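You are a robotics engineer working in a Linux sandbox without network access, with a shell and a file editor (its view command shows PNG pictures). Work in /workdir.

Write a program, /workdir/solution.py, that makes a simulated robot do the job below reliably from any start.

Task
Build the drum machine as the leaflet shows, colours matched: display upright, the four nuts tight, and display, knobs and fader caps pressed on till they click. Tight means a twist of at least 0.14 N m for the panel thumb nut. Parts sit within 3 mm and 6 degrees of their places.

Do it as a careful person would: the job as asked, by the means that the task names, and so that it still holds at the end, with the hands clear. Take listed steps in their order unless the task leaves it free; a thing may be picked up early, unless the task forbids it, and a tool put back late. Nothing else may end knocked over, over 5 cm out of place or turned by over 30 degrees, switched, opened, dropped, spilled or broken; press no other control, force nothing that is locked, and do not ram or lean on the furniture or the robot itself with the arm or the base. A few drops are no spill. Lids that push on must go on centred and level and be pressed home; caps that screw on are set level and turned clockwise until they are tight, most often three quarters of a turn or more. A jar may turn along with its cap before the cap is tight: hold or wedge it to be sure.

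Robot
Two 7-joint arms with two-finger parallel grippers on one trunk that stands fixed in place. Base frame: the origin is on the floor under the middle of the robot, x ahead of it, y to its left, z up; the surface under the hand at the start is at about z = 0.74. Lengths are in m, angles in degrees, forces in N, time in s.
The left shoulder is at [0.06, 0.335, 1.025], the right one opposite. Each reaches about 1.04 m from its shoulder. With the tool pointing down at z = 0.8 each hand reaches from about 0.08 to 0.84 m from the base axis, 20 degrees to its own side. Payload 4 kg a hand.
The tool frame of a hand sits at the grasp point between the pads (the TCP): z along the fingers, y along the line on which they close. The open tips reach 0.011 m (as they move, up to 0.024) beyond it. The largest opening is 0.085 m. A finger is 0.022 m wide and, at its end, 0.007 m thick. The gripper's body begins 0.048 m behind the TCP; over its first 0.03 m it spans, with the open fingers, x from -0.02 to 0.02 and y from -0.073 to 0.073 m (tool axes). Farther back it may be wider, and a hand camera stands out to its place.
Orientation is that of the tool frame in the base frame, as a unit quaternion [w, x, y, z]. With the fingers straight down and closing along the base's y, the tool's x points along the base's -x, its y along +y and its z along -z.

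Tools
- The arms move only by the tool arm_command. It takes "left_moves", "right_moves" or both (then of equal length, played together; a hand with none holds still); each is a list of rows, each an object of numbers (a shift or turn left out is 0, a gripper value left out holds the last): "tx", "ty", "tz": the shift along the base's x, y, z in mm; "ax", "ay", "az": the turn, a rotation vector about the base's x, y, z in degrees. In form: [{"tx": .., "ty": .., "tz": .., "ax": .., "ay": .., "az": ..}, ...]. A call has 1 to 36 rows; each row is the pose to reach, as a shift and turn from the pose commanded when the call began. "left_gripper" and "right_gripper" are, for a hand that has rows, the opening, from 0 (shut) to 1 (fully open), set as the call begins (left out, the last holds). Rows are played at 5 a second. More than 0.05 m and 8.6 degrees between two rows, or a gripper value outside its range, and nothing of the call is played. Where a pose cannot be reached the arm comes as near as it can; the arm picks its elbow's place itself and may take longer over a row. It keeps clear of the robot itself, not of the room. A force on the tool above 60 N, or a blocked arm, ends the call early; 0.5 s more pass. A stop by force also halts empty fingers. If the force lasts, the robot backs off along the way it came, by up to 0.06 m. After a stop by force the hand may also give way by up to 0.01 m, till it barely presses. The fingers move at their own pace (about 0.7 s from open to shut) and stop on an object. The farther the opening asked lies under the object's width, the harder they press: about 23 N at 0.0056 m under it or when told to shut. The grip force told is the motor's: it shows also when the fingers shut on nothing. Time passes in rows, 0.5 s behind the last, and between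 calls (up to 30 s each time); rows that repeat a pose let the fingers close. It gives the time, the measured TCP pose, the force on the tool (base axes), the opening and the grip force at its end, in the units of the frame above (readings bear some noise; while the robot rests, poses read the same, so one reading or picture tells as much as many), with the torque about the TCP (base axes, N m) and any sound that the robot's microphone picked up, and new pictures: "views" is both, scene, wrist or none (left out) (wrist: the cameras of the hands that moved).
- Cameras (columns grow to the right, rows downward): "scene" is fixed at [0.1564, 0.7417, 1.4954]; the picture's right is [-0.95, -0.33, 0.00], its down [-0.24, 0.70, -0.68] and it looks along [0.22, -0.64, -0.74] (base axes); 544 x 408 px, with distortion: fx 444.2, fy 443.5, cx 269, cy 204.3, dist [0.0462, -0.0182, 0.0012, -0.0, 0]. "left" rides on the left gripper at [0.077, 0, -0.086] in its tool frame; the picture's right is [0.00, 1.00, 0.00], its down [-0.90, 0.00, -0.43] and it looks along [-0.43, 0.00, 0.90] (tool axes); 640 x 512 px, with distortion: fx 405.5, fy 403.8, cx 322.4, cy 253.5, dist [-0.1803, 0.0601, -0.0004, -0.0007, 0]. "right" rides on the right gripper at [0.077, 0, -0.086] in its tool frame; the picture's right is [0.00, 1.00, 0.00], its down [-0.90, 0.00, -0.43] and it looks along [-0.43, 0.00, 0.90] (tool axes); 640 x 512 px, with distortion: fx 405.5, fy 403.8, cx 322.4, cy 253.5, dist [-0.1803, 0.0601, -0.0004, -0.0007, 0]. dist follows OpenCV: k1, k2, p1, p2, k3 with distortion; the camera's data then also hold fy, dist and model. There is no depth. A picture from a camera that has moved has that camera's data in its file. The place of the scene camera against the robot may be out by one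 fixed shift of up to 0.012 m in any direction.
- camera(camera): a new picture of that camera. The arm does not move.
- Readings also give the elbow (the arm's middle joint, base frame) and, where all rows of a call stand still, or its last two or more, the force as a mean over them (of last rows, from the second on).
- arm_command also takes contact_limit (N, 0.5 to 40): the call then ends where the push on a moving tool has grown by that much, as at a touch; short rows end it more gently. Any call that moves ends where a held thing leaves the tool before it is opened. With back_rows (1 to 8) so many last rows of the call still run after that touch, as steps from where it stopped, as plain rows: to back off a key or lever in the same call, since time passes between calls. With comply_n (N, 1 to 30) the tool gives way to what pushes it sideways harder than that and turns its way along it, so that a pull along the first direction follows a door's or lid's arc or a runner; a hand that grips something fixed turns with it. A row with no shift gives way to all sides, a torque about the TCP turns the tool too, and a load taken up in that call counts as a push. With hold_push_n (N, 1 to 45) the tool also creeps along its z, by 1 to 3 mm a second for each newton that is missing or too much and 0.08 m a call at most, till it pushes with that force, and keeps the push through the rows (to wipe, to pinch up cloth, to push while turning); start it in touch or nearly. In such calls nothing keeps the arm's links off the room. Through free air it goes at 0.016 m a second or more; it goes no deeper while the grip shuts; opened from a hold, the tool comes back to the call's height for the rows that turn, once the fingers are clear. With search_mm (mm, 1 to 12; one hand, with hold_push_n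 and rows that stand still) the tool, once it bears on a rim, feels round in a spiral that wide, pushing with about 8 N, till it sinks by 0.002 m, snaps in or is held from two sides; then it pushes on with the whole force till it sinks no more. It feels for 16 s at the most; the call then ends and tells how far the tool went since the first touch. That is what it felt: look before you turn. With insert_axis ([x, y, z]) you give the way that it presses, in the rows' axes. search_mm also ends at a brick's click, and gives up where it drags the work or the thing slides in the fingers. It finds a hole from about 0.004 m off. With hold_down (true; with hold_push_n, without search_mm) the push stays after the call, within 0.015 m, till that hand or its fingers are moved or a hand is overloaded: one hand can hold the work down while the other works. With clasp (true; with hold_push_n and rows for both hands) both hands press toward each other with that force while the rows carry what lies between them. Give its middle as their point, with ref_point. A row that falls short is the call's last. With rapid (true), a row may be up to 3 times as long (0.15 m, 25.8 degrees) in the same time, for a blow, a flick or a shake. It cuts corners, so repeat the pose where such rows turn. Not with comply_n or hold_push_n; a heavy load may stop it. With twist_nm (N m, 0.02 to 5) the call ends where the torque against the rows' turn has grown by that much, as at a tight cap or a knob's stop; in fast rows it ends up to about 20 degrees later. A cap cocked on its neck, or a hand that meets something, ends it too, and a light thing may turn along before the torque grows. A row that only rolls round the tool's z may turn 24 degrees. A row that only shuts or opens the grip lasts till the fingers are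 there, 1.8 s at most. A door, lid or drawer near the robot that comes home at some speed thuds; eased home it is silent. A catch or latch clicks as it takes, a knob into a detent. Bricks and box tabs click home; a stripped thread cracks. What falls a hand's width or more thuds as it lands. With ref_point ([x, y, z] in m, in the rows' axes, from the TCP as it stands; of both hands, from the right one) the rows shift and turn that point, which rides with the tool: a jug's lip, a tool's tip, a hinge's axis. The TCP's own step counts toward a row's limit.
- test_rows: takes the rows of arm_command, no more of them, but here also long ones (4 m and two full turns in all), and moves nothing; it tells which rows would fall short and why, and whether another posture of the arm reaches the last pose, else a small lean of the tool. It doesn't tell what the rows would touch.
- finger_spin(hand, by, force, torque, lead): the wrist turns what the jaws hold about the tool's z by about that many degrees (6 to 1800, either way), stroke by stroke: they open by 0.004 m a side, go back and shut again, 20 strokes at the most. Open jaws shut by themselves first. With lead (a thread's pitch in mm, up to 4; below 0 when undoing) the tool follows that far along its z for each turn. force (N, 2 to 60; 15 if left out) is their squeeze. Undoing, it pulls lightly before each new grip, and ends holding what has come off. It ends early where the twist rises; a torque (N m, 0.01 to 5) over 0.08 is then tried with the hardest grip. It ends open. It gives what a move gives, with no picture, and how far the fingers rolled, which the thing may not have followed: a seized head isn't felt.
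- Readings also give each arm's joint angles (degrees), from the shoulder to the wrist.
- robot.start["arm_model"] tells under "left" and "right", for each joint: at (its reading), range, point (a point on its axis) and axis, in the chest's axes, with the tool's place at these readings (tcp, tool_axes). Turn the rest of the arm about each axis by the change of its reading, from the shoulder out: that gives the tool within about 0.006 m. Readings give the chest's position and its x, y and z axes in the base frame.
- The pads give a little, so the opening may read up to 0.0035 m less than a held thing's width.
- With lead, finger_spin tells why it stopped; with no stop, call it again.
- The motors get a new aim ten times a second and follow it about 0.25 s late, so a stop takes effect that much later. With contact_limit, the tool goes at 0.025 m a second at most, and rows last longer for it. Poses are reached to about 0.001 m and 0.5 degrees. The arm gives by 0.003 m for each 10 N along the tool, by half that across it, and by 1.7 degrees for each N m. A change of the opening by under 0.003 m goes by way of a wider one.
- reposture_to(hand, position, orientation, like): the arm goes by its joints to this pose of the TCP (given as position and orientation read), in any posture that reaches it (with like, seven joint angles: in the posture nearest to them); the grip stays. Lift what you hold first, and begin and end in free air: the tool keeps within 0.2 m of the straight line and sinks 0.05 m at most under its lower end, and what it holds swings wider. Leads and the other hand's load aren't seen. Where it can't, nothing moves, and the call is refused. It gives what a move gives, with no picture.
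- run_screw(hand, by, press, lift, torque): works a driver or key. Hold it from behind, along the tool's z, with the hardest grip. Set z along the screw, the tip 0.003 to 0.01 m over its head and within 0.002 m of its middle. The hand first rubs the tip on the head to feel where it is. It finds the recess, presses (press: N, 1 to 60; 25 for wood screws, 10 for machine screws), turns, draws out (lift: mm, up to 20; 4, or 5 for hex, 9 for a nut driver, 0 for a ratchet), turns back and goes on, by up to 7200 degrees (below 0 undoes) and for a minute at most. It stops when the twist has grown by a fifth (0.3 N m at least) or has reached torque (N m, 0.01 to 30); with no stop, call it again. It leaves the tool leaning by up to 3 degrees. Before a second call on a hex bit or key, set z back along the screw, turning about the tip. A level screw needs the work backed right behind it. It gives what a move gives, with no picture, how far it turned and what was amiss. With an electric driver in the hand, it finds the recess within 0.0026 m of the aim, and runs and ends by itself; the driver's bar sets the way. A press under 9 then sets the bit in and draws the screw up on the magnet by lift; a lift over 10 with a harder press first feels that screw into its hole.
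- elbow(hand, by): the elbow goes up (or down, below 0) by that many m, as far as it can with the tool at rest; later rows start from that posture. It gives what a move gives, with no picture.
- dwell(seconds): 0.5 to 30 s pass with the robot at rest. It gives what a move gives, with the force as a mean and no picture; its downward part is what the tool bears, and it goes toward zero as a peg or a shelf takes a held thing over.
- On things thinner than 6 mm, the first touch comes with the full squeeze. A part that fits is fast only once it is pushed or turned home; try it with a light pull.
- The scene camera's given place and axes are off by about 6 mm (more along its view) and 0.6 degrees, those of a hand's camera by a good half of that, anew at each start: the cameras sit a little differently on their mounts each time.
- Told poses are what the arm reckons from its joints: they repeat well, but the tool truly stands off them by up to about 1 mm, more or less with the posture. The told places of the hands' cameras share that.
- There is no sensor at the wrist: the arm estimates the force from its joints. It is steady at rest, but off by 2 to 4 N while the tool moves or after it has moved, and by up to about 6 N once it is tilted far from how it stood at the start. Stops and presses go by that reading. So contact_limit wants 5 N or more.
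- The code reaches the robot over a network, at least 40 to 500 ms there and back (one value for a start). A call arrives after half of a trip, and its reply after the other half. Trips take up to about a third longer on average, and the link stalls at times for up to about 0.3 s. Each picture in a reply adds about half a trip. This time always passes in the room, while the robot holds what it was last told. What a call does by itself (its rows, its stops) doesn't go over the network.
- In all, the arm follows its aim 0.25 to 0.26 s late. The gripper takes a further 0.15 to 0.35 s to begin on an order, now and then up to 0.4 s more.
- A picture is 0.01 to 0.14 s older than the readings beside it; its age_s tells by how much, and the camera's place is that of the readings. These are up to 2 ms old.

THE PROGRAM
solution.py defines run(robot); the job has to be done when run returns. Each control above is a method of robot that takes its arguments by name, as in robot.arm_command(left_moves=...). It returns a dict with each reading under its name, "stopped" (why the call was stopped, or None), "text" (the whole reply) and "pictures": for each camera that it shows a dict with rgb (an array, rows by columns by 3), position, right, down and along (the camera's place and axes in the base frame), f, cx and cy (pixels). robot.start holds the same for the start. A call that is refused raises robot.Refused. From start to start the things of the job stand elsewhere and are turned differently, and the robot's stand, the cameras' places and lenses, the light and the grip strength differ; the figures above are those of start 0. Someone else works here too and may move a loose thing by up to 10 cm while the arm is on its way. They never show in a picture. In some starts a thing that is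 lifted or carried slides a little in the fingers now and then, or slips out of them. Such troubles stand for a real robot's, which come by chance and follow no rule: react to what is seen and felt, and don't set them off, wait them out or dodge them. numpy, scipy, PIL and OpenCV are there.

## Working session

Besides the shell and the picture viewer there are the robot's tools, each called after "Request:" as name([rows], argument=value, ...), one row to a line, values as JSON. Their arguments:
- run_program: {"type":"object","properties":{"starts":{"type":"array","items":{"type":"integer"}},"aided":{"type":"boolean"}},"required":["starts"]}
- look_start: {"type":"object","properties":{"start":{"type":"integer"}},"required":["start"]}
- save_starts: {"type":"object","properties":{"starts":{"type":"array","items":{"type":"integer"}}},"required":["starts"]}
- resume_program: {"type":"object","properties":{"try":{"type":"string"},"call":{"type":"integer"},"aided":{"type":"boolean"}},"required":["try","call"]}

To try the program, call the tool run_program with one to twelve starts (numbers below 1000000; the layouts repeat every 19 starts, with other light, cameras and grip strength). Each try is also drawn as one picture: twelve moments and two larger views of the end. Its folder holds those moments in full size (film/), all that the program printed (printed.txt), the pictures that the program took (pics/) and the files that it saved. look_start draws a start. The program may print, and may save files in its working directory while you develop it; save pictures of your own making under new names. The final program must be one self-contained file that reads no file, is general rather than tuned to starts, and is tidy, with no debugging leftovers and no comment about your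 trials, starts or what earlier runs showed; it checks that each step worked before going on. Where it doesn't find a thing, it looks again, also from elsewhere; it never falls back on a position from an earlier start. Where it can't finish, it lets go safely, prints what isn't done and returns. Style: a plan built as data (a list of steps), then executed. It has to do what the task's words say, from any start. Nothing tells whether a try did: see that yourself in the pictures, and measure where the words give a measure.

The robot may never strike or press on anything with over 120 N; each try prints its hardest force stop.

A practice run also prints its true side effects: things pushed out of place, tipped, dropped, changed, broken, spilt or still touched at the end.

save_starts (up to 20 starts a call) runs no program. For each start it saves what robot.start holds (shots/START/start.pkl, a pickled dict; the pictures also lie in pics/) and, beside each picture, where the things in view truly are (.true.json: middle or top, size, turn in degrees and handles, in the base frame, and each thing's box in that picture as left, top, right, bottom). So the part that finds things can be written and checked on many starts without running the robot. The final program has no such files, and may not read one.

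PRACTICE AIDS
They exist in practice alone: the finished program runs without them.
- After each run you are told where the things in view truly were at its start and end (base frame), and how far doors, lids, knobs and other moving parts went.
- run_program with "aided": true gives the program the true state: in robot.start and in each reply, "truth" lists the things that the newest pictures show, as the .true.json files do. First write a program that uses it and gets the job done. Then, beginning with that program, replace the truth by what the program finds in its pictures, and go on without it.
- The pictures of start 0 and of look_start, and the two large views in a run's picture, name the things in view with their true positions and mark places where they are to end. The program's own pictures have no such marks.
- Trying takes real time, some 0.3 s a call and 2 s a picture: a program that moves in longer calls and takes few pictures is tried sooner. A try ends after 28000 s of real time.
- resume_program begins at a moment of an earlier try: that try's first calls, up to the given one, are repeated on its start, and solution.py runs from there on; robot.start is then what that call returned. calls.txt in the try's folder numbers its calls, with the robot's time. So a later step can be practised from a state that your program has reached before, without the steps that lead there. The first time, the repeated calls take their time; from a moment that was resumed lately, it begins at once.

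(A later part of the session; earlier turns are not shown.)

```bash
cd /workdir; cat src/60_rig.py; cat src/90_plan.py
```

```text
# ---------------------------------------------------------------- getting about, and looking

class Rig:
    """Both arms at the bench. One works at a time; the other waits at its side."""

    def __init__(self, robot):
        self.bench = Bench()
        self.arms = [Arm(robot, name) for name in HANDS]
        self.parked, self.overview = set(), []
        self.offsets = itertools.cycle([(0.0, 0.0), (0.03, -0.05), (-0.02, 0.05)])
        self.studied, self.decoys = [], []      # places that were looked at closely, and those where nothing was
        self.shunned = []                       # tool poses at which a grip has failed

    def raised(self, pose, extra=0.0):
        """The pose raised till the hand and what it holds clear everything on the mat."""
        lowest = min(carry(pose, points)[:, 2].min() for points in finger_skins(20))
        return shift(z=max(0.0, self.bench.ceiling + 0.02 + extra - lowest)) @ pose

    def overhead(self, arm, pose, extra=0.0):
        """The pose raised, and drawn back from the leaflet and from the ends of the arm's reach."""
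        pose = self.raised(pose, extra)
        if self.bench.mat and pose[2, 3] < self.bench.table + 0.28:
            farthest = max(pose[0, 3], arm.wrist(pose)[0] - 0.05)
            pose = shift(x=min(0.0, self.bench.mat.pose[0, 3] + 0.10 - farthest)) @ pose
        return arm.at_ease(pose)

    def travel(self, arm, pose, **options):
        """Takes the hand up, over everything, and straight down to the pose."""
        joints = arm.posture(pose)
        if joints is None:
            raise Setback("the place is out of reach")
        ending = [self.raised(pose)] * 2 + [blend(self.raised(pose), pose, 0.6)] + [pose] * 3
        stop = FELL_SHORT
        if arm.is_plain(arm.joints) and arm.is_plain(joints):
            way = arm.route(self.overhead(arm, arm.aim), self.overhead(arm, pose), joints)
            stop = arm.go(self.raised(arm.aim), *(self.overhead(arm, step) for step in way), *ending, **options)
        if stop == FELL_SHORT:
            stop = arm.go(self.raised(arm.aim), self.overhead(arm, arm.aim, 0.06))
            if stop in (None, FELL_SHORT):
                stop = arm.swing_to(self.overhead(arm, pose, 0.06), joints) or arm.go(*ending, **options)
        if stop == FELL_SHORT:
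            arm.barred.append(arm.wrist(pose))
        if stop:
            raise Setback(stop)

    def park(self, arm):
        """Takes the hand to the arm's own side, with the elbow out of the other arm's way."""
        if arm not in self.parked:
            pose = downward((0.30, 0.58 * arm.side, self.bench.table + 0.29), 180 + 45 * arm.side)
            self.travel(arm, pose)
            if arm.joints[2] > 30:
                arm.swing_to(pose, arm.posture(pose))
            self.parked.add(arm)

    def look_from(self, arm, pose, width=None):
        """Takes this hand to the pose, with the other out of the way, and gives its picture."""
        for other in self.arms:
            if other is not arm:
                self.park(other)
        self.parked.discard(arm)
        self.travel(arm, pose, width=width, look=True)
        return arm.view()

    def arms_for(self, *points):
        """The arms, the best one for working at these points first."""
        def strain(arm):
            stretches = np.array([arm.stretch(downward(point + Z * 0.03)) for point in points])
            return 100 * np.maximum(np.abs(stretches - 0.485) - 0.215, 0).sum() + 0.5 * (arm in self.parked) + stretches.mean()
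        return sorted(self.arms, key=strain)

    def outlooks(self, point, distance, rolls, arms):
        """An arm, and poses of it that differ by a roll of the wrist and show the point from as many sides."""
        relief = Relief(self.bench)
        for lean, arm, extra in itertools.product((0, -10, 10, -20, 20, -30, 30, -40), arms, (0, 0.02, 0.04, 0.07)):
            middle = downward(point, arm.facing(point), lean) @ shift(z=-distance - extra)
            sense = 1 if arm.side * arm.joints[6] * rolls[0] > 0 else -1
            poses = [middle @ frame(turn(Z, sense * roll)) for roll in rolls]
            if all(arm.posture(pose) is not None and relief.clearance(pose, STROKE) > 0.012 for pose in poses):
                return arm, poses
        raise Setback("no hand can look at that place")

    def look_round(self, point, distance, rolls, arms):
        """Pictures of the point from several sides, each taken when it is asked for."""
        arm, poses = self.outlooks(point, distance, rolls, arms)
        yield self.look_from(arm, poses[0], STROKE)
        for pose in poses[1:]:
            yield arm.look(pose)

    def survey(self):
        """Takes pictures of the whole working area, each time from a little elsewhere, and finds the large things in them."""
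        self.overview, offset = [], next(self.offsets)
        for arm in sorted(self.arms, key=lambda arm: arm in self.parked):
            views = []
            for x, y in ((0.66, 0.14), (0.36, 0.14), (0.36, 0.43), (0.66, 0.43)):
                point = np.array([x + offset[0], arm.side * y + offset[1], self.bench.table])
                views.append(self.look_from(arm, arm.at_ease(arm.vantage(point, 0.43, 180, 0 if x < 0.5 else -20)), STROKE))
            arm.cast = find_cast(views)
            self.overview += views
        self.bench.find_table(self.overview)
        loose = [kind for kind in (BOARD, PANEL, CASE) if self.bench.large.get(kind) not in self.bench.assembly]
        for kind in loose:
            self.bench.find_large(kind, self.overview)
        deck = self.bench.deck
        if not any(deck.spans(self.bench.large[kind].place, 0.05) for kind in loose):
            self.bench.find_large(deck.kind, self.overview)

    def take_stock(self):
        """Notes where small parts lie in the pictures of the last survey."""
        for view in self.overview:
            view.refresh()
        self.bench.find_table(self.overview)
        self.bench.find_large(self.bench.deck.kind, self.overview)
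        self.bench.spot_parts(self.overview, *AREA, 0.002)

    def tune_camera(self, hand):
        """Calibrates that hand's camera on the board or the panel, whichever lies nearer."""
        arm = self.arms[HANDS.index(hand)]
        thing = min((self.bench.large[kind] for kind in RAILS), key=lambda thing: np.linalg.norm(thing.place - arm.shoulder))
        point, views = thing.pose[:3, 3], []
        for roll, distance, pitch in ((-135, 0.14, 0), (-70, 0.12, 15), (0, 0.09, -12), (70, 0.10, 0), (135, 0.13, 15)):
            poses = [downward(point, arm.facing(point), lean) @ frame(turn(Z, roll) @ turn(Y, -pitch)) @ shift(z=-distance)
                     for lean in (0, -10, -20, -30)]
            views += [self.look_from(arm, pose, STROKE) for pose in [pose for pose in poses if arm.posture(pose) is not None][:1]]
        fits = [track([view], thing.kind.shape, thing.pose, (28, 20) + WIDE_FIT) for view in views]
        good = [(view, pose) for view, (pose, score) in zip(views, fits) if score > 0.45]
        if len(good) < 3 or max(gap(pose, good[0][1])[0] for _, pose in good) > 0.02:
            self.survey()
            raise Setback(f"the {thing.kind.name} is not where it was")
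        height = self.bench.mat.pose[2, 3] - RAILS[thing.kind].shape.corners[:, 2].min()
        thing.pose = calibrate(arm, [view for view, _ in good], thing.kind.shape, [pose for _, pose in good], height)
        self.bench.rests[thing.kind].pose = level(thing.pose)

    def measure(self, thing, arms):
        """Looks at a large thing from opposite sides, to learn just where it is now, and where the case under it is."""
        case = self.bench.large[CASE]
        for again in (False, True):
            views = list(self.look_round(thing.pose[:3, 3], 0.13, (-90, 0, 90), arms))
            if self.bench.follow(thing, views, 0.04):
                if thing not in self.bench.assembly and case.spans(thing.place):
                    self.bench.follow(case, views, 0.01)
                return
            if not again:
                self.survey()
        raise Setback(f"the {thing.kind.name} cannot be made out")

    def search_near(self, point):
        """Looks for small parts round a place where one was moved or dropped."""
        views = list(self.look_round(np.r_[point[:2], self.bench.table], 0.24, (-90, 0, 90), self.arms_for(point)))
        self.bench.spot_parts(views, point[:2] - 0.17, point[:2] + 0.17, 0.0015)

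    def study(self, patch, arms):
        """Looks closely at a patch of colour. Gives the part that lies there, which is then known, or None."""
        views, place, deck = [], patch.place, self.bench.deck
        earlier = sum(np.linalg.norm(place - other) < 0.015 for other in self.studied)
        rolls, distance = ((-60, 60, 150), (-125, -5, 115))[earlier % 2], (0.055, 0.07)[earlier // 2 % 2]
        self.studied.append(place)
        self.decoys.append(place)
        for view in self.look_round(place, distance, rolls, arms):
            views.append(view)
            if len(views) > 1:
                if deck.spans(place):
                    self.bench.follow(deck, views, 0.005)
                part, sure = Sighting(self.bench, views, patch).recognise()
                if sure:
                    break
        self.bench.parts.remove(patch)
        if part:
            self.decoys.pop()
            self.bench.parts = [other for other in self.bench.parts if other.fitted or np.linalg.norm(other.place - part.place) > 0.01]
            self.bench.parts.append(part)
        self.bench.spot_parts(views, place[:2] - 0.06, place[:2] + 0.06, 0.0012)
        if part is None and sure:
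            self.decoys.pop()
            self.search_near(place)
            self.decoys.append(place)
        return part

    def suspect(self, place, like):
        """Notes that a part like this one may be at the place, unseen so far."""
        self.decoys.clear()
        self.bench.parts.append(Thing(None, shift(*place), like.colour, like.breadth))

    def is_decoy(self, part):
        """Whether this is a patch at which close looks from all sides have found nothing."""
        return part.kind is None and sum(np.linalg.norm(part.place - decoy) < 0.008 for decoy in self.decoys) > 1

    def candidates(self, kind, colour, goal, leeway):
        """The loose parts and patches that may be such a part, the likeliest and nearest first."""
        def unlikeness(part):
            if part.kind:
                return -1 if part.kind is kind and part.colour == colour else np.inf
            if self.is_decoy(part):
                return np.inf
            off_colour = 0 if part.colour == colour else 0.5 if part.colour in kind.accents else 2
            return 3 * abs(np.log(part.breadth / np.sqrt(kind.size[:2].prod()))) + off_colour

        parts = [part for part in self.bench.parts if not part.fitted and unlikeness(part) < leeway]
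        return sorted(parts, key=lambda part: unlikeness(part) + np.linalg.norm(part.place - goal))

    def find(self, kind, colour, goal):
        """A loose part of this kind and colour, looked at closely. Looks again, and from elsewhere, till there is one."""
        looks = [], [], [partial(self.search_near, goal)], [self.decoys.clear, self.survey, self.take_stock]
        for leeway, actions in zip((1.3, 2.5, 2.5, 6.0), looks):
            for action in actions:
                action()
            for _ in range(10):
                parts = self.candidates(kind, colour, goal, leeway)
                if not parts:
                    break
                if parts[0].kind:
                    return parts[0]
                self.study(parts[0], self.arms_for(parts[0].place, goal))
        raise Setback(f"no {kind.name} of that colour is in sight")

    def lettering(self, case):
        """Whether the wall that is the front one in this pose of the case bears the name."""
        first, last, y, z = NAME_ON_CASE
        wall = carry(case, at_height(np.c_[np.arange(first, last, 0.5), np.full(2 * (last - first), y)], z))
        before = wall.mean(0) - 0.05 * case[:3, 1]
        for view in self.look_round(before, 0.075, (-130, -40, 40, 130), self.arms_for(before)):
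            if unit(view.eye - wall.mean(0)) @ -case[:3, 1] > 0.3 and view.shows(wall).mean() > 0.7:
                light = view.sample(view.balanced[1], view.project(wall[view.shows(wall)])[None])[0]
                return np.median(np.ptp(np.lib.stride_tricks.sliding_window_view(light, 14), axis=1)) > 0.22
        raise Setback("the wall of the case cannot be seen")


# ---------------------------------------------------------------- the plan

TRIES = 10


class Step:
    """What is done in one go, and begun anew after a setback. Each action is called with the builder."""

    def __init__(self, title, *actions):
        self.title, self.actions = title, actions


def mounting(title, seat, before=None, after=None):
    actions = [before, partial(Builder.fit, seat=seat), after and partial(after, seat=seat)]
    return Step(f"fit the {title}", *filter(None, actions))


def make_plan():
    """The steps of the leaflet, after those that get to know the bench."""
    plan = [Step("survey the bench", Builder.survey)]
    plan += [Step(f"calibrate the {hand} camera", partial(Builder.tune_camera, hand=hand)) for hand in reversed(HANDS)]
    plan += [Step("spot the small parts", Builder.take_stock),
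             Step("make the case ready", Builder.draw_case_near, Builder.tell_front),
             mounting("board", Seat(BOARD, GREEN, CASE, (0, 0, BOARD_IN_CASE)), Builder.draw_case_near, Builder.bed_down)]
    plan += [mounting(f"{row} {COLOUR_NAMES[colour]} pad", Seat(PAD, colour, BOARD, (x, y, 0)))
             for row, y in PAD_ROWS.items() for colour, x in PAD_COLUMNS.items()]
    plan += [mounting("display", Seat(DISPLAY, BLACK, BOARD, (*HEADER, 0)), after=Builder.click_home),
             mounting("panel", Seat(PANEL, CREAM, CASE, (0, 0, PANEL_IN_CASE)), after=Builder.bed_down)]
    plan += [mounting(f"{name} nut", Seat(NUT, YELLOW, PANEL, (*at, 0)), after=Builder.tighten) for name, at in POSTS.items()]
    plan += [mounting(f"{COLOUR_NAMES[colour]} knob", Seat(KNOB, colour, PANEL, (*at, 0)), after=Builder.click_home)
             for colour, at in SHAFTS.items()]
    plan += [mounting(f"{name} fader cap", Seat(CAP, BLACK, PANEL, (*at, 0)), after=Builder.click_home) for name, at in LEVERS.items()]
    return plan


def perform(builder, step):
    """Tries a step till it has worked; tells whether it has."""
    for _ in range(TRIES):
        try:
            builder.hands.empty()
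            for action in step.actions:
                action(builder)
            return True
        except Setback as setback:
            print(f"{step.title}: {setback}")
    return False


def run(robot):
    builder, plan = Builder(robot), make_plan()
    left = list(itertools.dropwhile(partial(perform, builder), plan))
    builder.withdraw()
    print("Not done: " + "; ".join(step.title for step in left) if left else "The drum machine is built.")
```

```bash
cd /workdir; cat src/70_grips.py
```

```text
# ---------------------------------------------------------------- choosing hand and grip

STANDOFF, HOVER = 0.05, 0.032       # how far off the hand looks before it takes a thing, and before it seats one
SPARE, TIGHT_SPARE = 0.008, 0.0045  # how much wider than the thing the jaws stand
LEAST_ROOM, LONGEST_DROP, STEEPEST = 0.0008, 0.0045, 56
HOLDS = [(depth * MM, slide * MM) for depth in (5, 3, 1.5, -1) for slide in (0, 3, -3, 6, -6)]


@dataclass(eq=False)
class Grip:
    pose: np.ndarray        # of the tool, in the thing's frame
    width: float            # between the jaws when they hold
    span: float             # of all that they have to pass
    cost: float = 0.0


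@dataclass
class Visit:
    """The hand at one pose."""
    cost: float
    opening: float
    roll: float


@dataclass
class Move:
    thing: Thing
    arm: Arm
    grip: Grip
    take: Visit
    give: Visit
    goal: np.ndarray
    seating: bool
    lifted: bool = False

    def holds_at(self, width):
        least = max(0.0012, self.grip.width - 0.003) if self.seating else 0.008
        return least < width < self.grip.span + 0.002

    @property
    def cost(self):
        rolling = abs(self.take.roll - self.arm.joints[6]) + abs(self.give.roll - self.take.roll)
        return self.grip.cost + self.take.cost + self.give.cost + rolling / 300


@cache
def square_grips(kind):
    """The grips from straight above, with which a thing can go into its place."""
    best = next(iter(kind.grips.values()))
    return [Grip(frame(turn(Z, spin) @ DOWN, np.array(kind.tips) * MM + Z * (tip_reach(width) + lift)), width, width,
                 600 * lift + (width != best))
            for spin, width in kind.grips.items() for lift in ((0, 0.0025) if kind in SMALL_KINDS else (0,))]


@cache
def slanted_holds(kind, upward):
    """Ways to hold a small part and lay it flat, with its z up (1), level (0) or down (-1).

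    Each is the tool's rotation in the part's frame, the width between the jaws, and the part's rotation as it then lies.
    """
    jaws = [(turn(Z, spin) @ DOWN, width) for spin, width in kind.grips.items()]
    jaws += [(turn(X, side) @ DOWN, kind.size[2]) for side in (-90, 90)]
    found = []
    for (base, width), quarter in itertools.product(jaws, range(0, 360, 90)):
        lying = DOWN @ turn(Y, quarter) @ base.T
        if round(lying[2, 2]) == upward:
            found += [(base @ turn(Y, lean - quarter), width, lying) for lean in np.arange(-45, 53, 7.5)]
    return found


def rough_holds(kind, pose):
    """Ways to hold a small part from above however it lies, across each of its narrowest widths."""
    lying, found = pose[:3, :3], []
    for lean in (0, 15, -15, 30, -30, 45, -45):
        rots = [lying.T @ downward(np.zeros(3), yaw, lean)[:3, :3] for yaw in range(0, 360, 15)]
        widths = [np.ptp(kind.shape.corners @ rot[:, 1]) for rot in rots]
        found += [(rot, width, lying) for rot, width in zip(rots, widths) if width < min(widths) + 0.009]
    return sorted(found, key=lambda hold: round(hold[1], 3))


def slanted_grips(kind, rot, width, lying):
    """Grips in this direction, the deepest first, each with the part's pose over the spot where it is let go.

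    The fingers keep off a flange, or else take a good length of it.
    """
    corners = kind.shape.corners
    across = corners @ rot[:, 1]
    centre = kind.core + rot[:, 1] * ((across.max() + across.min()) / 2 - kind.core @ rot[:, 1])
    flange = kind.shape.points[np.abs((kind.shape.points - centre) @ rot[:, 1]) > width / 2 + 0.0015]
    laid = frame(lying, -lying @ kind.middle)
    foot = carry(laid, corners)[:, 2].min()
    for depth, slide in HOLDS:
        grip = Grip(frame(rot, centre + rot @ [slide, 0, depth - tip_reach(width)]), width, np.ptp(across))
        x, _, z = carry(inverse(grip.pose), flange).T
        inside = np.minimum(0.011 - np.abs(x), tip_reach(width) - z)
        tips = carry(laid @ grip.pose, finger_skins(round(width / MM))[0])[:, 2].min()
        drop = max(0.0005, foot - tips + 1.5 * LEAST_ROOM)
        if drop < LONGEST_DROP and ((inside < -0.0008).all() or (inside > 0.001).mean() > 0.3):
            yield grip, shift(z=drop - foot) @ laid


def lean_of(tool):
    return 180 - tilt(tool)


class Planner:
    """Plans the way of one thing to its place, by way of stops on the mat where no single grip will do.

    It makes no stop at points for which `reserved` is true. A bold one leaves no room to spare round the fingers,
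    and tries again what has failed.
    """

    def __init__(self, rig, thing, reserved=None, bold=False):
        self.rig, self.thing, self.kind = rig, thing, thing.kind
        self.reserved, self.bold, self.least = reserved, bold, 0.0 if bold else LEAST_ROOM
        self.relief, self.rooms, self.visits = Relief(rig.bench, thing, bold), {}, {}

    def room(self, tool, grip):
        """How much the jaws can stand wider than the thing on the way to this pose, or None."""
        if self.relief.clearance(tool, grip.width) > self.least:
            for spare in (SPARE + 0.006, SPARE, TIGHT_SPARE):
                if all(self.relief.clearance(tool @ shift(z=-back), grip.span + spare) > self.least for back in (0, 0.012, 0.028)):
                    return spare
        return None

    def judge(self, arm, tool, grip, back, key):
        poses = tool, tool @ shift(z=-back), shift(z=HOVER) @ tool
        if lean_of(tool) > STEEPEST or not all(map(arm.reaches, poses)):
            return None
        failures = sum(np.less(gap(tool, other), (0.008, 25)).all() for other in self.rig.shunned)
        if failures > 1 and not self.bold:
            return None
        if key not in self.rooms:
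            self.rooms[key] = self.room(tool, grip)
        spare = self.rooms[key]
        postures = [arm.posture(pose, 3) for pose in poses] if spare else [None]
        if any(joints is None for joints in postures):
            return None
        cost = 0.5 * (spare <= SPARE) + (spare < SPARE) + 2 * (not all(map(arm.is_plain, postures))) + 0.4 * (arm in self.rig.parked)
        cost += 25 * max(0.0, abs(arm.stretch(tool) - 0.49) - 0.19)
        return Visit(cost + 3 * failures, grip.span + min(spare, SPARE), postures[0][6])

    def visit(self, arm, tool, grip, back):
        """What it takes to bring the hand to this pose from that far back, or None if that can't be done."""
        key = (np.round(tool, 4) + 0.0).tobytes(), grip.width, grip.span
        if (arm, key) not in self.visits:
            self.visits[arm, key] = self.judge(arm, tool, grip, back, key)
        return self.visits[arm, key]

    def direct(self, pose, seat):
        """The easiest move from this pose right into the seat, or None."""
        goals = [seat @ frame(turn(Z, spin)) for spin in self.kind.turns or range(0, 360, 30)]
        moves = []
        for arm, grip in itertools.product(self.rig.arms, square_grips(self.kind)):
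            take = self.visit(arm, pose @ grip.pose, grip, STANDOFF)
            for goal in goals if take else ():
                give = self.visit(arm, goal @ shift(z=self.kind.rest) @ grip.pose, grip, HOVER)
                if give:
                    moves.append(Move(self.thing, arm, grip, take, give, goal, True))
        return min(moves, key=lambda move: move.cost, default=None)

    @cached_property
    def spots(self):
        """Free places on the mat; the roomy ones near the part and near the robot's middle come first."""
        bench = self.rig.bench
        points = lattice(*AREA, 0.004) + Z * bench.mat.pose[2, 3]
        bare = np.abs(self.relief.under(points, self.relief.close) - points[..., 2]) < 0.0005
        if self.reserved:
            bare &= ~self.reserved(points)
        room = 0.004 * cv2.distanceTransform(bare.astype(np.uint8), cv2.DIST_L2, 5)
        wanted = (self.thing.place + 2 * np.array([0.40, 0.0, points[0, 0, 2]])) / 3
        merit = np.where(room > 0.024, 12 * np.minimum(room, 0.045) - np.linalg.norm(points - wanted, axis=-1), -np.inf)
        found = []
        while len(found) < 6 and merit.max() > -np.inf:
            found.append(points.reshape(-1, 3)[merit.argmax()])
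            merit[np.linalg.norm(points - found[-1], axis=-1) < 0.07] = -np.inf
        return found

    def takes(self, pose, hold):
        """The deepest grip of this hold for which there is room, the part's pose as it is let go, and the hands that can."""
        for grip, laid in slanted_grips(self.kind, *hold):
            tool = pose @ grip.pose
            if not any(arm.reaches(tool) for arm in self.rig.arms):
                break
            visits = [(arm, self.visit(arm, tool, grip, STANDOFF)) for arm in self.rig.arms]
            found = [(arm, grip, visit, laid) for arm, visit in visits if visit]
            if found:
                return found
        return []

    def detours(self, pose, holds):
        """Hold by hold, the gentlest first, and spot by spot: the moves that lay the part there, the easiest first."""
        def hardship(hold):
            rot, _, lying = hold
            taken = pose[:3, :3] @ rot
            if lean_of(taken) > STEEPEST or abs(taken[2, 1]) > 0.5:
                return np.inf
            spoilt = sum(gap(frame(taken, pose[:3, 3]), other)[1] < 25 for other in failed)
            return round(max(lean_of(taken), lean_of(lying @ rot)) / 30 + 4 * abs(taken[2, 1]) + 0.5 * abs(rot[2, 1]) + spoilt, 2)

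        failed = [other for other in self.rig.shunned if gap(other, pose)[0] < 0.04]
        rated = [(hardship(hold), hold) for hold in holds]
        for _, hold in sorted((pair for pair in rated if pair[0] < np.inf), key=lambda pair: pair[0]):
            takes = self.takes(pose, hold)
            for spot in self.spots if takes else ():
                moves = []
                for (arm, grip, take, laid), yaw in itertools.product(takes, range(0, 360, 30)):
                    goal = frame(turn(Z, yaw), spot) @ laid
                    moves.append(Move(self.thing, arm, grip, take, self.visit(arm, goal @ grip.pose, grip, STANDOFF), goal, False))
                if any(move.give for move in moves):
                    yield sorted((move for move in moves if move.give), key=lambda move: move.cost)

    def landed(self, move):
        """The part's pose once it has been let go over the mat."""
        return shift(z=self.rig.bench.mat.pose[2, 3] - carry(move.goal, self.kind.shape.corners)[:, 2].min()) @ move.goal

    def righting(self, pose, seat):
        """A move that stands the part upright, at a spot from which it can go right into the seat; or None."""
        choices = itertools.islice(self.detours(pose, slanted_holds(self.kind, 1)), 12)
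        return next((moves[0] for moves in choices if self.direct(self.landed(moves[0]), seat)), None)

    def tipping(self, pose, seat):
        """A move that lays the part on its side, turned so that it is easy to stand upright from there; or None."""
        for moves in itertools.islice(self.detours(pose, slanted_holds(self.kind, 0)), 8):
            pairs = [(move, self.righting(self.landed(move), seat)) for move in moves]
            if any(second for _, second in pairs):
                return min((pair for pair in pairs if pair[1]), key=lambda pair: pair[0].cost + 2 * pair[1].cost)[0]
        return None

    def removal(self):
        """A move that takes the part to a free spot, as nearly as it lies as may be; or None."""
        pose = self.thing.pose
        ways = [slanted_holds(self.kind, upward) for upward in sorted((1, 0, -1), key=lambda upward: abs(upward - pose[2, 2]))]
        return next((moves[0] for holds in [*ways, rough_holds(self.kind, pose)] for moves in self.detours(pose, holds)), None)

    def refuge(self, move):
        """Where to set down the thing that is in the hand: on a free spot, or else where it came from."""
        if not move.seating:
            return move.goal
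        spots = self.spots if self.kind in SMALL_KINDS else []
        goals = (frame(turn(Z, yaw), spot) for spot in spots for yaw in range(0, 360, 30))
        return next((goal for goal in goals if self.visit(move.arm, goal @ move.grip.pose, move.grip, STANDOFF)), self.thing.pose)

    def can_seat(self, seat):
        """Whether there is room at the seat for a hand with the thing."""
        return self.direct(seat @ shift(z=self.kind.rest), seat) is not None

    def next_move(self, seat):
        """The first move of the way to the seat with the fewest stops, or None."""
        pose = self.thing.pose
        move = self.direct(pose, seat)
        if move is None and self.kind in SMALL_KINDS and self.can_seat(seat):
            return self.righting(pose, seat) or self.tipping(pose, seat) or self.removal()
        return move
```

```bash
cd /workdir; cat src/80_builder.py
```

```text
# ---------------------------------------------------------------- handling one thing

JAMMED = 0.0017     # a hand that stops this far from where it was sent has met something


class Hands:
    """Takes things up and lays them down, and knows what is in the jaws."""

    def __init__(self, rig):
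        self.rig, self.bench = rig, rig.bench
        self.held = None

    def doubt(self, thing):
        """Gives up what is known of how this thing lies, so that it is looked at again."""
        if thing.kind not in SMALL_KINDS:
            self.rig.measure(thing, self.rig.arms_for(thing.place))
        elif not thing.fitted:
            thing.kind, thing.pose = None, shift(*thing.place)

    def confirm(self, thing, view, held=()):
        """Brings a thing's pose up to date with a close picture; it is a setback if that shows it elsewhere."""
        if thing in self.bench.assembly:
            thing = self.bench.deck
        kind = thing.kind
        if kind in SMALL_KINDS:
            pose, score = track([view], kind.shape, thing.pose, CLOSE_FIT, FLAT, self.bench.near(thing), shift(*thing.place))
            if kind.turns is None and tilt(pose) < 7:
                pose = frame(thing.pose[:3, :3], pose[:3, 3])
            found = score > 0.3 and alike(kind, pose, thing.pose, 0.004, 12)
            thing.pose = pose if found else thing.pose
        else:
            found = self.bench.follow(thing, [view], 0.005 if thing is self.bench.deck else 0.012, held)
        if not found:
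            self.empty()
            self.doubt(thing)
            raise Setback(f"the {kind.name} is not where it was")

    def sight(self, move):
        """Takes the open hand before the thing and looks just where it is; gives the tool's pose for the grip."""
        thing = move.thing
        self.confirm(thing, self.rig.look_from(move.arm, thing.pose @ move.grip.pose @ shift(z=-STANDOFF), move.take.opening))
        return thing.pose @ move.grip.pose

    def grasp(self, move):
        """Shuts the jaws on the thing; gives the tool's pose."""
        arm, tool = move.arm, self.sight(move)
        arm.feel(tool @ shift(z=0.005 - STANDOFF), tool)
        self.held = move
        if gap(arm.pose, tool)[0] < JAMMED * (1 if move.seating else 2.2) and not arm.go(width=0) and move.holds_at(arm.width):
            return tool
        self.rig.shunned.append(tool)
        self.empty()
        raise Setback("the grip did not take")

    def pick_up(self, move):
        self.grasp(move)
        move.lifted = True
        move.arm.move(shift(z=0.015) @ move.arm.aim, stride=0.008)

    def let_go(self, opening):
        """Opens the jaws, draws the hand back, and gives its picture."""
        arm, self.held = self.held.arm, None
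        arm.go(width=opening)
        away = arm.aim @ shift(z=-STANDOFF)
        arm.go(blend(arm.aim, away, 0.15), blend(arm.aim, away, 0.4), away, away, away, look=True)
        return arm.view()

    def lay_down(self, pose, opening):
        move = self.held
        tool = pose @ move.grip.pose
        self.rig.travel(move.arm, shift(z=HOVER) @ tool)
        move.arm.feel(tool, stride=0.004)
        move.thing.pose = pose
        self.let_go(opening)
        self.doubt(move.thing)

    def shift_aside(self, move):
        self.pick_up(move)
        self.lay_down(move.goal, move.give.opening)

    def empty(self):
        """Lets go of what is held, or sets it down; looks for it if it has slipped out."""
        move = self.held
        if move is None:
            return
        arm, thing = move.arm, move.thing
        if not move.lifted:
            self.let_go(move.take.opening)
            return self.doubt(thing)
        arm.go(width=0)
        if arm.width > 0.004:
            return self.lay_down(Planner(self.rig, thing).refuge(move), move.take.opening)
        self.held, fallen = None, level(arm.pose @ inverse(move.grip.pose))
        arm.go(shift(z=0.06) @ arm.aim)
        if thing.kind in SMALL_KINDS:
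            self.bench.parts.remove(thing)
            self.rig.search_near(fallen[:3, 3])
        else:
            thing.pose = frame(fallen[:3, :3], np.r_[fallen[:2, 3], self.bench.rests[thing.kind].pose[2, 3]])
            self.doubt(thing)

    def clear(self, zone, near, but=None):
        """Looks closely at one patch for which `zone` is true, or else takes one loose part out of it; tells whether it did."""
        parts = [part for part in self.bench.parts if not (part.fitted or part is but or self.rig.is_decoy(part)) and zone(part.place)]
        for part in sorted(parts, key=lambda part: (part.kind is not None, np.linalg.norm(part.place - near))):
            if part.kind is None:
                self.rig.study(part, self.rig.arms_for(part.place))
                return True
            move = Planner(self.rig, part, zone).removal()
            if move:
                self.shift_aside(move)
                return True
        return False

    def grip_seen(self, view):
        """The tool's pose in the frame of what it holds, as the picture shows it."""
        kind, meant = self.held.thing.kind, view.tool @ inverse(self.held.grip.pose)
        if kind in SMALL_KINDS:
            starts = [shift(z=-slide) @ meant for slide in (0, 0.003, 0.006)]
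            fits = [track([view], kind.shape, start, CLOSE_FIT, BETWEEN_JAWS, pivot=frame(view.tool[:3, :3], start[:3, 3])) for start in starts]
            seen, score = max(fits, key=lambda fit: fit[1])
            way, down, across = view.aside(kind, seen, meant), view.aside(kind, shift(z=-MM) @ meant, meant), view.tool[:3, 1]
            slide = MM * (way @ down) / (down @ down)
            pose = shift(*(across * (way @ across) - Z * slide if slide > 0.002 else way)) @ meant
        else:
            pose, score = track([view], kind.shape, meant, WIDE_FIT)
            seen = pose
        if score < 0.3 or gap(pose, meant)[0] > (0.006 if kind in SMALL_KINDS else 0.012) or gap(seen, meant)[1] > 7:
            raise Setback(f"the {kind.name} has slid in the fingers")
        return inverse(pose) @ view.tool

    def move_at(self, thing):
        """A hand and a grip for working on a thing that is in its place."""
        move = Planner(self.rig, thing).direct(thing.pose, thing.pose) or Planner(self.rig, thing, bold=True).direct(thing.pose, thing.pose)
        if move is None:
            raise Setback(f"the {thing.kind.name} is out of reach")
        return move

    def press(self, thing, arm, force):
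        """Presses on the thing from above with the shut fingers; gives how far over its known top they stay."""
        tips = level(thing.pose) @ shift(*np.array(thing.kind.thumb) * MM + Z * tip_reach(0))
        poses = [tips @ frame(turn(Z, spin) @ DOWN) for spin in (90, 270)]
        tool = max(poses, key=lambda pose: arm.posture(pose) is not None)
        self.rig.look_from(arm, shift(z=0.025) @ tool, 0)
        arm.feel(shift(z=thing.kind.rest * (thing.kind in SMALL_KINDS)) @ tool, stride=0.003)
        arm.push(force)
        height = arm.pose[2, 3] - tool[2, 3]
        arm.move(shift(z=STANDOFF) @ arm.aim)
        return height


# ---------------------------------------------------------------- building

@dataclass(eq=False)
class Seat:
    """Where a part of this kind and colour belongs: at x, y, z (mm) on the case, the board or the panel."""
    kind: Kind
    colour: int
    base: Kind
    at: tuple
    part: Thing = None
    jammed: bool = False    # what sits there has to come off and go on anew

    def pose(self, bench):
        base = bench.large[self.base].pose
        return (base @ bench.front if self.base is CASE else base) @ shift(*np.array(self.at) * MM)


class Builder:
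    """The steps of the job. Each raises a Setback unless it has seen, felt or heard that it worked."""

    def __init__(self, robot):
        self.rig = Rig(robot)
        self.bench, self.hands = self.rig.bench, Hands(self.rig)

    def survey(self):
        self.rig.survey()

    def tune_camera(self, hand):
        self.rig.tune_camera(hand)

    def take_stock(self):
        self.rig.take_stock()

    def draw_case_near(self):
        """Pulls the case towards the robot, if that is needed for the hands to reach all over it."""
        case = self.bench.large[CASE]
        spots = np.array([*POSTS.values(), *SHAFTS.values(), HEADER])
        spots = at_height(np.r_[spots, -spots], PANEL_IN_CASE + 28)

        def farthest(pose):
            return max(min(arm.stretch(downward(spot + Z * HOVER)) for arm in self.rig.arms) for spot in carry(pose, spots))

        if farthest(case.pose) < 0.719 or case is not self.bench.deck:
            return
        way = next((way for way in np.arange(0.005, 0.12, 0.002) if farthest(case.pose @ shift(y=-way)) < 0.715), 0.12) + 0.004
        goal = case.pose @ shift(y=-way)
        lane = partial(Thing(CASE, goal @ shift(y=-0.012)).spans, margin=0.028)
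        for _ in range(20):
            if not self.hands.clear(lane, case.place):
                break
        move = Planner(self.rig, case).direct(case.pose, goal)
        if move is None:
            raise Setback("the case cannot be gripped")
        self.hands.grasp(move)
        move.arm.go(goal @ move.grip.pose, stride=0.003)
        case.pose = level(move.arm.pose @ inverse(move.grip.pose))
        self.hands.let_go(0.015)
        self.rig.measure(case, [move.arm])
        if farthest(case.pose) > 0.719:
            raise Setback("the case is still too far away")

    def tell_front(self):
        """Notes which of the case's long walls is the lettered one."""
        self.bench.front = frame(turn(Z, 0 if self.rig.lettering(self.bench.large[CASE].pose) else 180))

    def aim_at(self, seat, move, spin):
        """Hovers over the seat, and looks at it and at the held thing; gives the tool's pose with the thing seated."""
        view = self.rig.look_from(move.arm, shift(z=HOVER) @ seat.pose(self.bench) @ spin @ move.grip.pose)
        grip = self.hands.grip_seen(view)
        if seat.kind in SMALL_KINDS:
            self.hands.confirm(self.bench.deck, view, [Thing(seat.kind, view.tool @ inverse(grip))])
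        else:
            grip = self.hands.grip_seen(move.arm.look(shift(z=HOVER - 0.002) @ seat.pose(self.bench) @ grip, stride=0.005))
        return seat.pose(self.bench) @ spin @ grip

    def lower(self, seat, move, spin):
        """Lowers the held thing onto its seat, pushing and feeling round if need be; tells whether it went down."""
        arm, rest, snaps = move.arm, seat.kind.rest, move.arm.snaps
        resting = shift(z=rest) @ self.aim_at(seat, move, spin)
        arm.feel(shift(z=HOVER - rest - 0.003) @ resting, shift(z=-0.001) @ resting, stride=0.0035)
        for options in ({}, {"search_mm": 3}):
            if arm.pose[2, 3] - resting[2, 3] > JAMMED and arm.snaps == snaps:
                arm.push(10, **options)
        return arm.pose[2, 3] - resting[2, 3] < 2.5 * JAMMED or arm.snaps > snaps

    def insert(self, seat, move):
        """Takes the thing to its seat, presses it if it is one that clicks, and lets go; gives the picture after that."""
        arm, thing, kind = move.arm, move.thing, seat.kind
        spin = inverse(seat.pose(self.bench)) @ move.goal
        if kind not in SMALL_KINDS:
            self.rig.measure(self.bench.large[CASE], [arm])
        self.hands.pick_up(move)
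        snaps = arm.snaps
        if not any(self.lower(seat, move, spin) for _ in range(2)):
            if kind in SMALL_KINDS:
                self.rig.suspect(carry(seat.pose(self.bench), kind.middle), thing)
            raise Setback(f"the {kind.name} does not go into its place")
        for options in ({}, {"search_mm": 2}):
            if kind.push and arm.snaps == snaps:
                arm.push(kind.push, **options)
        thing.pose, thing.home = seat.pose(self.bench) @ spin, kind.push > 0 and arm.snaps > snaps
        return self.hands.let_go(move.grip.width + (TIGHT_SPARE if kind in SMALL_KINDS else SPARE))

    def is_on(self, seat, pose):
        """Whether a thing in this pose is on its seat, or on the way down to it."""
        half = seat.kind.rest / 2
        off = inverse(seat.pose(self.bench)) @ pose
        return alike(seat.kind, off, shift(z=half), 0.0035 + half, 5) and np.linalg.norm(off[:2, 3]) < 0.0022

    def looks_seated(self, seat, thing, view):
        """Whether this one picture leaves no doubt that the small part is on its seat."""
        if not self.bench.follow(self.bench.deck, [view], 0.005, [thing]):
            return False
        meant = shift(z=seat.kind.rest) @ seat.pose(self.bench)
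        pose, score = track([view], seat.kind.shape, meant, CLOSE_FIT, LEVEL, self.bench.near(thing))
        return score > 0.35 and np.linalg.norm(view.aside(seat.kind, pose, meant)) < 0.0015 and alike(seat.kind, pose, meant, 0.008, 5)

    def accept(self, seat, thing):
        thing.fitted, seat.part = True, thing
        if seat.kind in SMALL_KINDS:
            thing.pose = seat.pose(self.bench)

    def reject(self, seat, reason):
        """Marks the part on this seat as one to take off and put on again."""
        thing, seat.part, seat.jammed = seat.part, None, True
        thing.fitted = False
        self.hands.doubt(thing)
        raise Setback(f"the {seat.kind.name} {reason}")

    def advance(self, seat):
        """Does the next thing that brings a part nearer to this seat."""
        kind, deck = seat.kind, self.bench.deck
        thing = self.rig.find(kind, seat.colour, seat.pose(self.bench)[:3, 3]) if kind in SMALL_KINDS else self.bench.large[kind]
        place, jammed, seat.jammed = Thing(kind, seat.pose(self.bench)), seat.jammed, False
        if self.is_on(seat, thing.pose) and not jammed:
            return self.accept(seat, thing)
        if self.hands.clear(lambda points: deck.spans(points) & place.spans(points, 0.04), place.place, thing):
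            return
        move = Planner(self.rig, thing).next_move(place.pose)
        if move is None and self.hands.clear(partial(thing.spans, margin=0.05), thing.place, thing):
            return
        move = move or Planner(self.rig, thing, bold=True).next_move(place.pose)
        if move is None:
            for arm in self.rig.arms:
                arm.barred.clear()
            self.hands.doubt(thing)
            raise Setback(f"there is no way to bring the {kind.name} to its place")
        if not move.seating:
            return self.hands.shift_aside(move)
        view = self.insert(seat, move)
        if kind not in SMALL_KINDS:
            self.rig.measure(thing, [move.arm])
        elif thing.home or self.looks_seated(seat, thing, view):
            self.accept(seat, thing)
        else:
            self.hands.doubt(thing)
            self.rig.study(thing, [move.arm])

    def fit(self, seat):
        """Fetches the part for this seat and puts it there."""
        for _ in range(12):
            if seat.part is None:
                self.advance(seat)
        if seat.part is None:
            raise Setback(f"the {seat.kind.name} is not in its place yet")

    def bed_down(self, seat):
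        """Sees to it that board or panel lies all the way down on its posts."""
        thing, arm = seat.part, self.rig.arms_for(seat.part.place)[0]
        for force in (8, 15, 22, None):
            corners = carry(inverse(seat.pose(self.bench)) @ thing.pose, at_height(oblong(*thing.kind.size[:2] / MM), 0))
            if corners[:, 2].max() < 0.002:
                thing.pose = level(thing.pose)
                return
            if force:
                self.hands.press(thing, arm, force)
                thing.fitted, seat.part = False, None
                self.rig.measure(thing, [arm])
                self.accept(seat, thing)
        self.reject(seat, "does not go down")

    def click_home(self, seat):
        """Presses a part that has not clicked yet till it does, or is felt to be all the way down."""
        thing = seat.part
        for force in (22, 30):
            if not thing.home:
                move = self.hands.move_at(thing)
                self.hands.sight(move)
                snaps = move.arm.snaps
                height = self.hands.press(thing, move.arm, force)
                thing.home = move.arm.snaps > snaps or (force == 30 and height < JAMMED)
        if not thing.home:
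            self.reject(seat, "does not click")

    def tighten(self, seat):
        """Runs a nut down in long strokes, and screws it on from there till the twist rises."""
        nut, thread, move = seat.part, 360 * THREAD_TURNS, self.hands.move_at(seat.part)
        arm, tool, stroke = move.arm, self.hands.grasp(move), 360
        while stroke > 180 and nut.turned + 2 * ROLL_END < thread - 90:
            stroke = arm.stroke(move.take.opening)
            nut.turned += stroke
        while not nut.home and nut.turned < 2.2 * thread:
            arm.move(shift(z=tool[2, 3] - arm.aim[2, 3]) @ arm.aim)
            stroke, resists = arm.spin(450, TIGHT if nut.turned < thread + 450 else BARELY_TIGHT)
            nut.turned += max(stroke, 60)
            nut.home = resists and (nut.turned > thread - 100 or stroke < 60)
        self.hands.let_go(move.take.opening)
        if not nut.home and self.hands.press(nut, arm, 8) > JAMMED:
            self.reject(seat, "does not take the thread")

    def withdraw(self):
        """Sets down what is still held, and takes both hands clear."""
        for action in [self.hands.empty] + [partial(self.rig.park, arm) for arm in self.rig.arms]:
            try:
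                action()
            except Setback as setback:
                print(f"While withdrawing: {setback}")
```

```bash
cd /workdir/dev; cat replay.py rp.py ed.py; sed -n 1,80p dk.py; cat build.sh mk.sh; ls; ls ../runs | tail -30
```

```text
"""replay helpers: R=replies('020_start0'); R[n] = reply of call n (0 = start), with pictures"""
import sys,glob,pickle,types,os
os.environ['OMP_NUM_THREADS']=os.environ['OPENBLAS_NUM_THREADS']='1'
sys.path.insert(0,'/workdir/dev')
from dk import *
class replies:
    def __init__(s,run):
        s.run=run; s.all=[]; f=open(f'/workdir/runs/{run}/replies.pkl','rb')
        while True:
            try: s.all.append(pickle.load(f))
            except EOFError: break
        s.files={}
        for c in ('left','right'):
            fs=sorted(glob.glob(f'/workdir/runs/{run}/pics/*_{c}.png'),key=lambda f:int(os.path.basename(f).split('_')[0]))
            ns=[n for n,r in enumerate(s.all) if not isinstance(r,str) and c in r['pictures']]
            assert len(fs)==len(ns),(len(fs),len(ns))
            s.files.update({(n,c):f for n,f in zip(ns,fs)})
    def __getitem__(s,n):
        r=s.all[n]
        if n and not isinstance(r,str):
            r=dict(r,pictures={c:dict(p,rgb=cv2.imread(s.files[n,c])[:,:,::-1].copy()) for c,p in r['pictures'].items()})
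        return r
class Stop(BaseException): pass
class Player:
    """feeds the recorded replies to the program; raises Stop before call `until`"""
    class Refused(Exception): pass
    def __init__(s,run,until): s.R=replies(run); s.start=s.R[0]; s.n=0; s.until=until; s.sent={}
    def __getattr__(s,name):
        def call(**k):
            if s.n+1>=s.until: raise Stop
            s.n+=1; s.sent[s.n]=(name,k); r=s.R[s.n]
            if isinstance(r,str): raise s.Refused(r)
            return r
        return call
def state(run,until):
    """the program of that run, replayed: gives its namespace, builder and player"""
    src=open(f'/workdir/runs/{run}/solution.py').read().split('# ---- dev tracing')[0]
    m=types.ModuleType('sol'); sys.modules['sol']=m; exec(compile(src,'sol','exec'),m.__dict__)
    p=Player(run,until); b=m.Builder(p)
    try:
        for st in m.make_plan():
            if not m.perform(b,st): break
    except Stop: pass
    return m,b,p
def viewat(R,n,arm):
    r=R[n]; a=types.SimpleNamespace(mount=arm.mount,mount_error=arm.mount_error,cast=arm.cast,name=arm.name,width=r[arm.name+'_grip_width']); return View(r['pictures'][arm.name],a)
def toolat(R,n,h):
    r=R.all[n]; w,x,y,z=r[h+'_orientation']; return frame(Rotation.from_quat([x,y,z,w]).as_matrix(),r[h+'_position'])
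"""replays a run with hooks; m,b,p=play(run,until,hook) where hook(m,p) may patch the module before it runs"""
from replay import *
def play(run,until,hook=None,quiet=True):
    src=open(f'/workdir/runs/{run}/solution.py').read().split('# ---- dev tracing')[0]
    m=types.ModuleType('sol'); sys.modules['sol']=m; exec(compile(src,'sol','exec'),m.__dict__)
    if quiet: m.print=lambda *a:None
    p=Player(run,until)
    if hook: hook(m,p)
    b=m.Builder(p); p.b=b
    try:
        for st in m.make_plan(): m.perform(b,st)
    except Stop: pass
    return m,b,p
def sub(path, old, new):
    path='/workdir/src/'+path.removesuffix('.py')+'.py'
    s=open(path).read(); assert s.count(old)==1,(path,old,s.count(old)); open(path,'w').write(s.replace(old,new))
def between(path, a, b, new):
    path='/workdir/src/'+path.removesuffix('.py')+'.py'
    s=open(path).read(); assert s.count(a)==1,(a,s.count(a)); i=s.index(a); j=s.index(b,i) if b else len(s); open(path,'w').write(s[:i]+new+s[j:])
import glob,pickle,types,sys
for _f in sorted(glob.glob('/workdir/src/[0-8]*.py')): exec(open(_f).read())
def load(path,fix=None):
    p=pickle.load(open('/workdir/runs/'+path+'.pkl','rb'))
    arm=types.SimpleNamespace(mount=p['mount'],mount_error=p['fix'] if fix is None else fix,width=p['width'],name=p['hand'],cast=p.get('cast',np.zeros(2)))
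    return View(p,arm)
def ps(T): return f"{np.round(T[:3,3]*1000,2)} hd {heading(T):.2f} tilt {tilt(T):.2f}"
def draw(v,items,sc=2,box=None,gamma=1):
    im=cv2.resize((255*(v.rgb[:,:,::-1]/255.)**gamma).astype(np.uint8),None,fx=sc,fy=sc,interpolation=cv2.INTER_CUBIC)
    for shape,pose in items:
        idx,_=shape.visible(carry(inverse(pose),v.eye)); P=carry(pose,shape.points[idx])
        if not len(P): continue
        for u in v.project(P[v.shows(P)]):
            cv2.circle(im,(int(round((u[0]+.5)*sc-.5)),int(round((u[1]+.5)*sc-.5))),0 if sc<4 else 1,(255,0,255),-1)
    if box is not None:
        im=cv2.copyMakeBorder(im,200*sc,200*sc,200*sc,200*sc,0); im=im[(box[1]+200)*sc:(box[3]+200)*sc,(box[0]+200)*sc:(box[2]+200)*sc]
    return im
def around(v,p,r): u=np.clip(v.project(np.array(p)),0,[640,512]).astype(int); return (u[0]-r,u[1]-r,u[0]+r,u[1]+r)
def grid(ims,cols,path='/workdir/view/a.png'):
    H=max(i.shape[0] for i in ims);W=max(i.shape[1] for i in ims)
    ims=[np.pad(i,((0,H-i.shape[0]),(0,W-i.shape[1]),(0,0))) for i in ims]
    while len(ims)%cols: ims.append(np.zeros_like(ims[0]))
    cv2.imwrite(path,np.vstack([np.hstack(ims[i:i+cols]) for i in range(0,len(ims),cols)]))
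def fitdims(views,build,P,T,freepose=(),reaches=(3,2,1.5,1.5,1.2),cover=()):
    P=dict(P); keys=list(P)
    for reach in reaches:
        sh=build(**P); obs=[v.edges(sh,T,reach,cover) for v in views]; w=np.concatenate([o.weight for o in obs])
        from scipy.spatial import cKDTree
        idx=[cKDTree(sh.points).query(o.points)[1] if len(o.points) else np.zeros(0,int) for o in obs]
        def res(x):
            s=build(**{k:P[k]+x[i] for i,k in enumerate(keys)})
            st=np.zeros(6); st[list(freepose)]=x[len(keys):]; Q=nudge(T,st)
            return np.concatenate([((v.project(carry(Q,s.points[i]))-o.found)*o.across).sum(1) for v,i,o in zip(views,idx,obs)])
        x=robust_step(res,w,reach/3,np.r_[[1.]*len(keys),FREE[list(freepose)]])
        for i,k in enumerate(keys): P[k]+=x[i]
        st=np.zeros(6); st[list(freepose)]=x[len(keys):]; T=nudge(T,st)
    print(', '.join(f'{k}={v:.2f}' for k,v in P.items()),'|',ps(T))
    return P,T
PAL=np.array([(90,0,90),(128,128,128),(120,90,60),(110,170,200),(235,245,245),(0,0,0),(0,0,255),(0,128,255),(0,255,255),(0,200,0),(255,0,0)],np.uint8)
def lab(v): im=PAL[v.labels]; im[~v.clear]=(90,0,90); return im
def startview(s,h):
    st=pickle.load(open(f'/workdir/shots/{s}/start.pkl','rb')); return View(st['pictures'][h],Arm(types.SimpleNamespace(start=st),h))

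def loadsurvey(run):
    V=[load(f[14:-4]) for f in sorted(glob.glob(f'/workdir/runs/{run}/sv*.pkl'))]
    for h in HANDS:
        W=[v for v in V if v.arm.name==h]; c=find_cast(W)
        for v in W: v.arm.cast=c
    return V

def loadworld(run):
    V=[load(f[14:-4]) for f in sorted(glob.glob(f'/workdir/runs/{run}/sv*.pkl'))]
    w=pickle.load(open(f'/workdir/runs/{run}/world.pkl','rb'))
    b=Bench(); b.find_table(V)
    for k in (BOARD,PANEL,CASE): b.large[k]=Thing(k,w['large'][k.name])
    b.parts=[Thing(None,shift(*p),c,br) for p,c,br in w['cands']]
    W=[[load(f'{run}/p{n}_{i}') for i in range(3)] for n in range(len(b.parts))]
    return b,V,W
#!/bin/bash
# usage: build.sh [extra dev files appended]   (no argument = the final program)
cd /workdir
cat src/*.py "$@" > solution.py
python3 -m py_compile solution.py
#!/bin/bash
# mk.sh "seed opts" "seed opts" : run mocks two at a time, show the notable lines
cd /workdir; printf '%s\n' "$@" | xargs -P2 -I{} sh -c 'timeout 1500 python3 -u dev/mock.py {} > "view/m_{}.txt" 2>&1'
for a in "$@"; do echo "== $a"; grep -v '^\[' "view/m_$a.txt" | grep -v reposture | cut -c1-150 | tail -${N:-25}; echo "repostures $(grep -c reposture "view/m_$a.txt")"; done
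bench_020_start0.pkl
bench_020_start10.pkl
bench_020_start3.pkl
bench_020_start8.pkl
build.sh
cal0.py
cal_020_start0.pkl
cal_020_start10.pkl
cal_020_start3.pkl
cal_020_start8.pkl
cal_021_start22.pkl
cal_021_start27.pkl
cal_021_start34.pkl
cal_021_start36.pkl
cl_fix0.pkl
conv.py
cr_fix0.pkl
devkit.py
dims.py
dims1.py
dims2.py
dims3.py
dims4.py
dims5.py
dk.py
ed.py
ends.py
exp1.py
exp2.py
exp3.py
exp4.py
exp5.py
exp6.py
exp7.py
exp8.py
exp9.py
expbase.py
fit0.py
geo.py
hands_020_start0.pkl
hands_020_start10.pkl
hands_020_start3.pkl
hands_020_start8.pkl
lib0.py
mc.py
mc2.py
mk.sh
mock.py
mont.py
montage.py
replay.py
rp.py
sheet.py
src_v020
src_v021
src_v022
src_v023
t_a.py
t_cal.py
t_cal2.py
t_ik.py
t_large.py
t_rec.py
t_trunk.py
tab.py
trace.py
019_start6
019_start7
019_start8
019_start9
020_start0
020_start10
020_start3
020_start8
021_start22
021_start27
021_start34
021_start36
022_start39
022_start40
022_start42
022_start43
022_start44
022_start45
023_start38
023_start41
023_start46
023_start47
023_start48
023_start49
023_start50
023_start51
023_start52
023_start54
023_start55
023_start56
```

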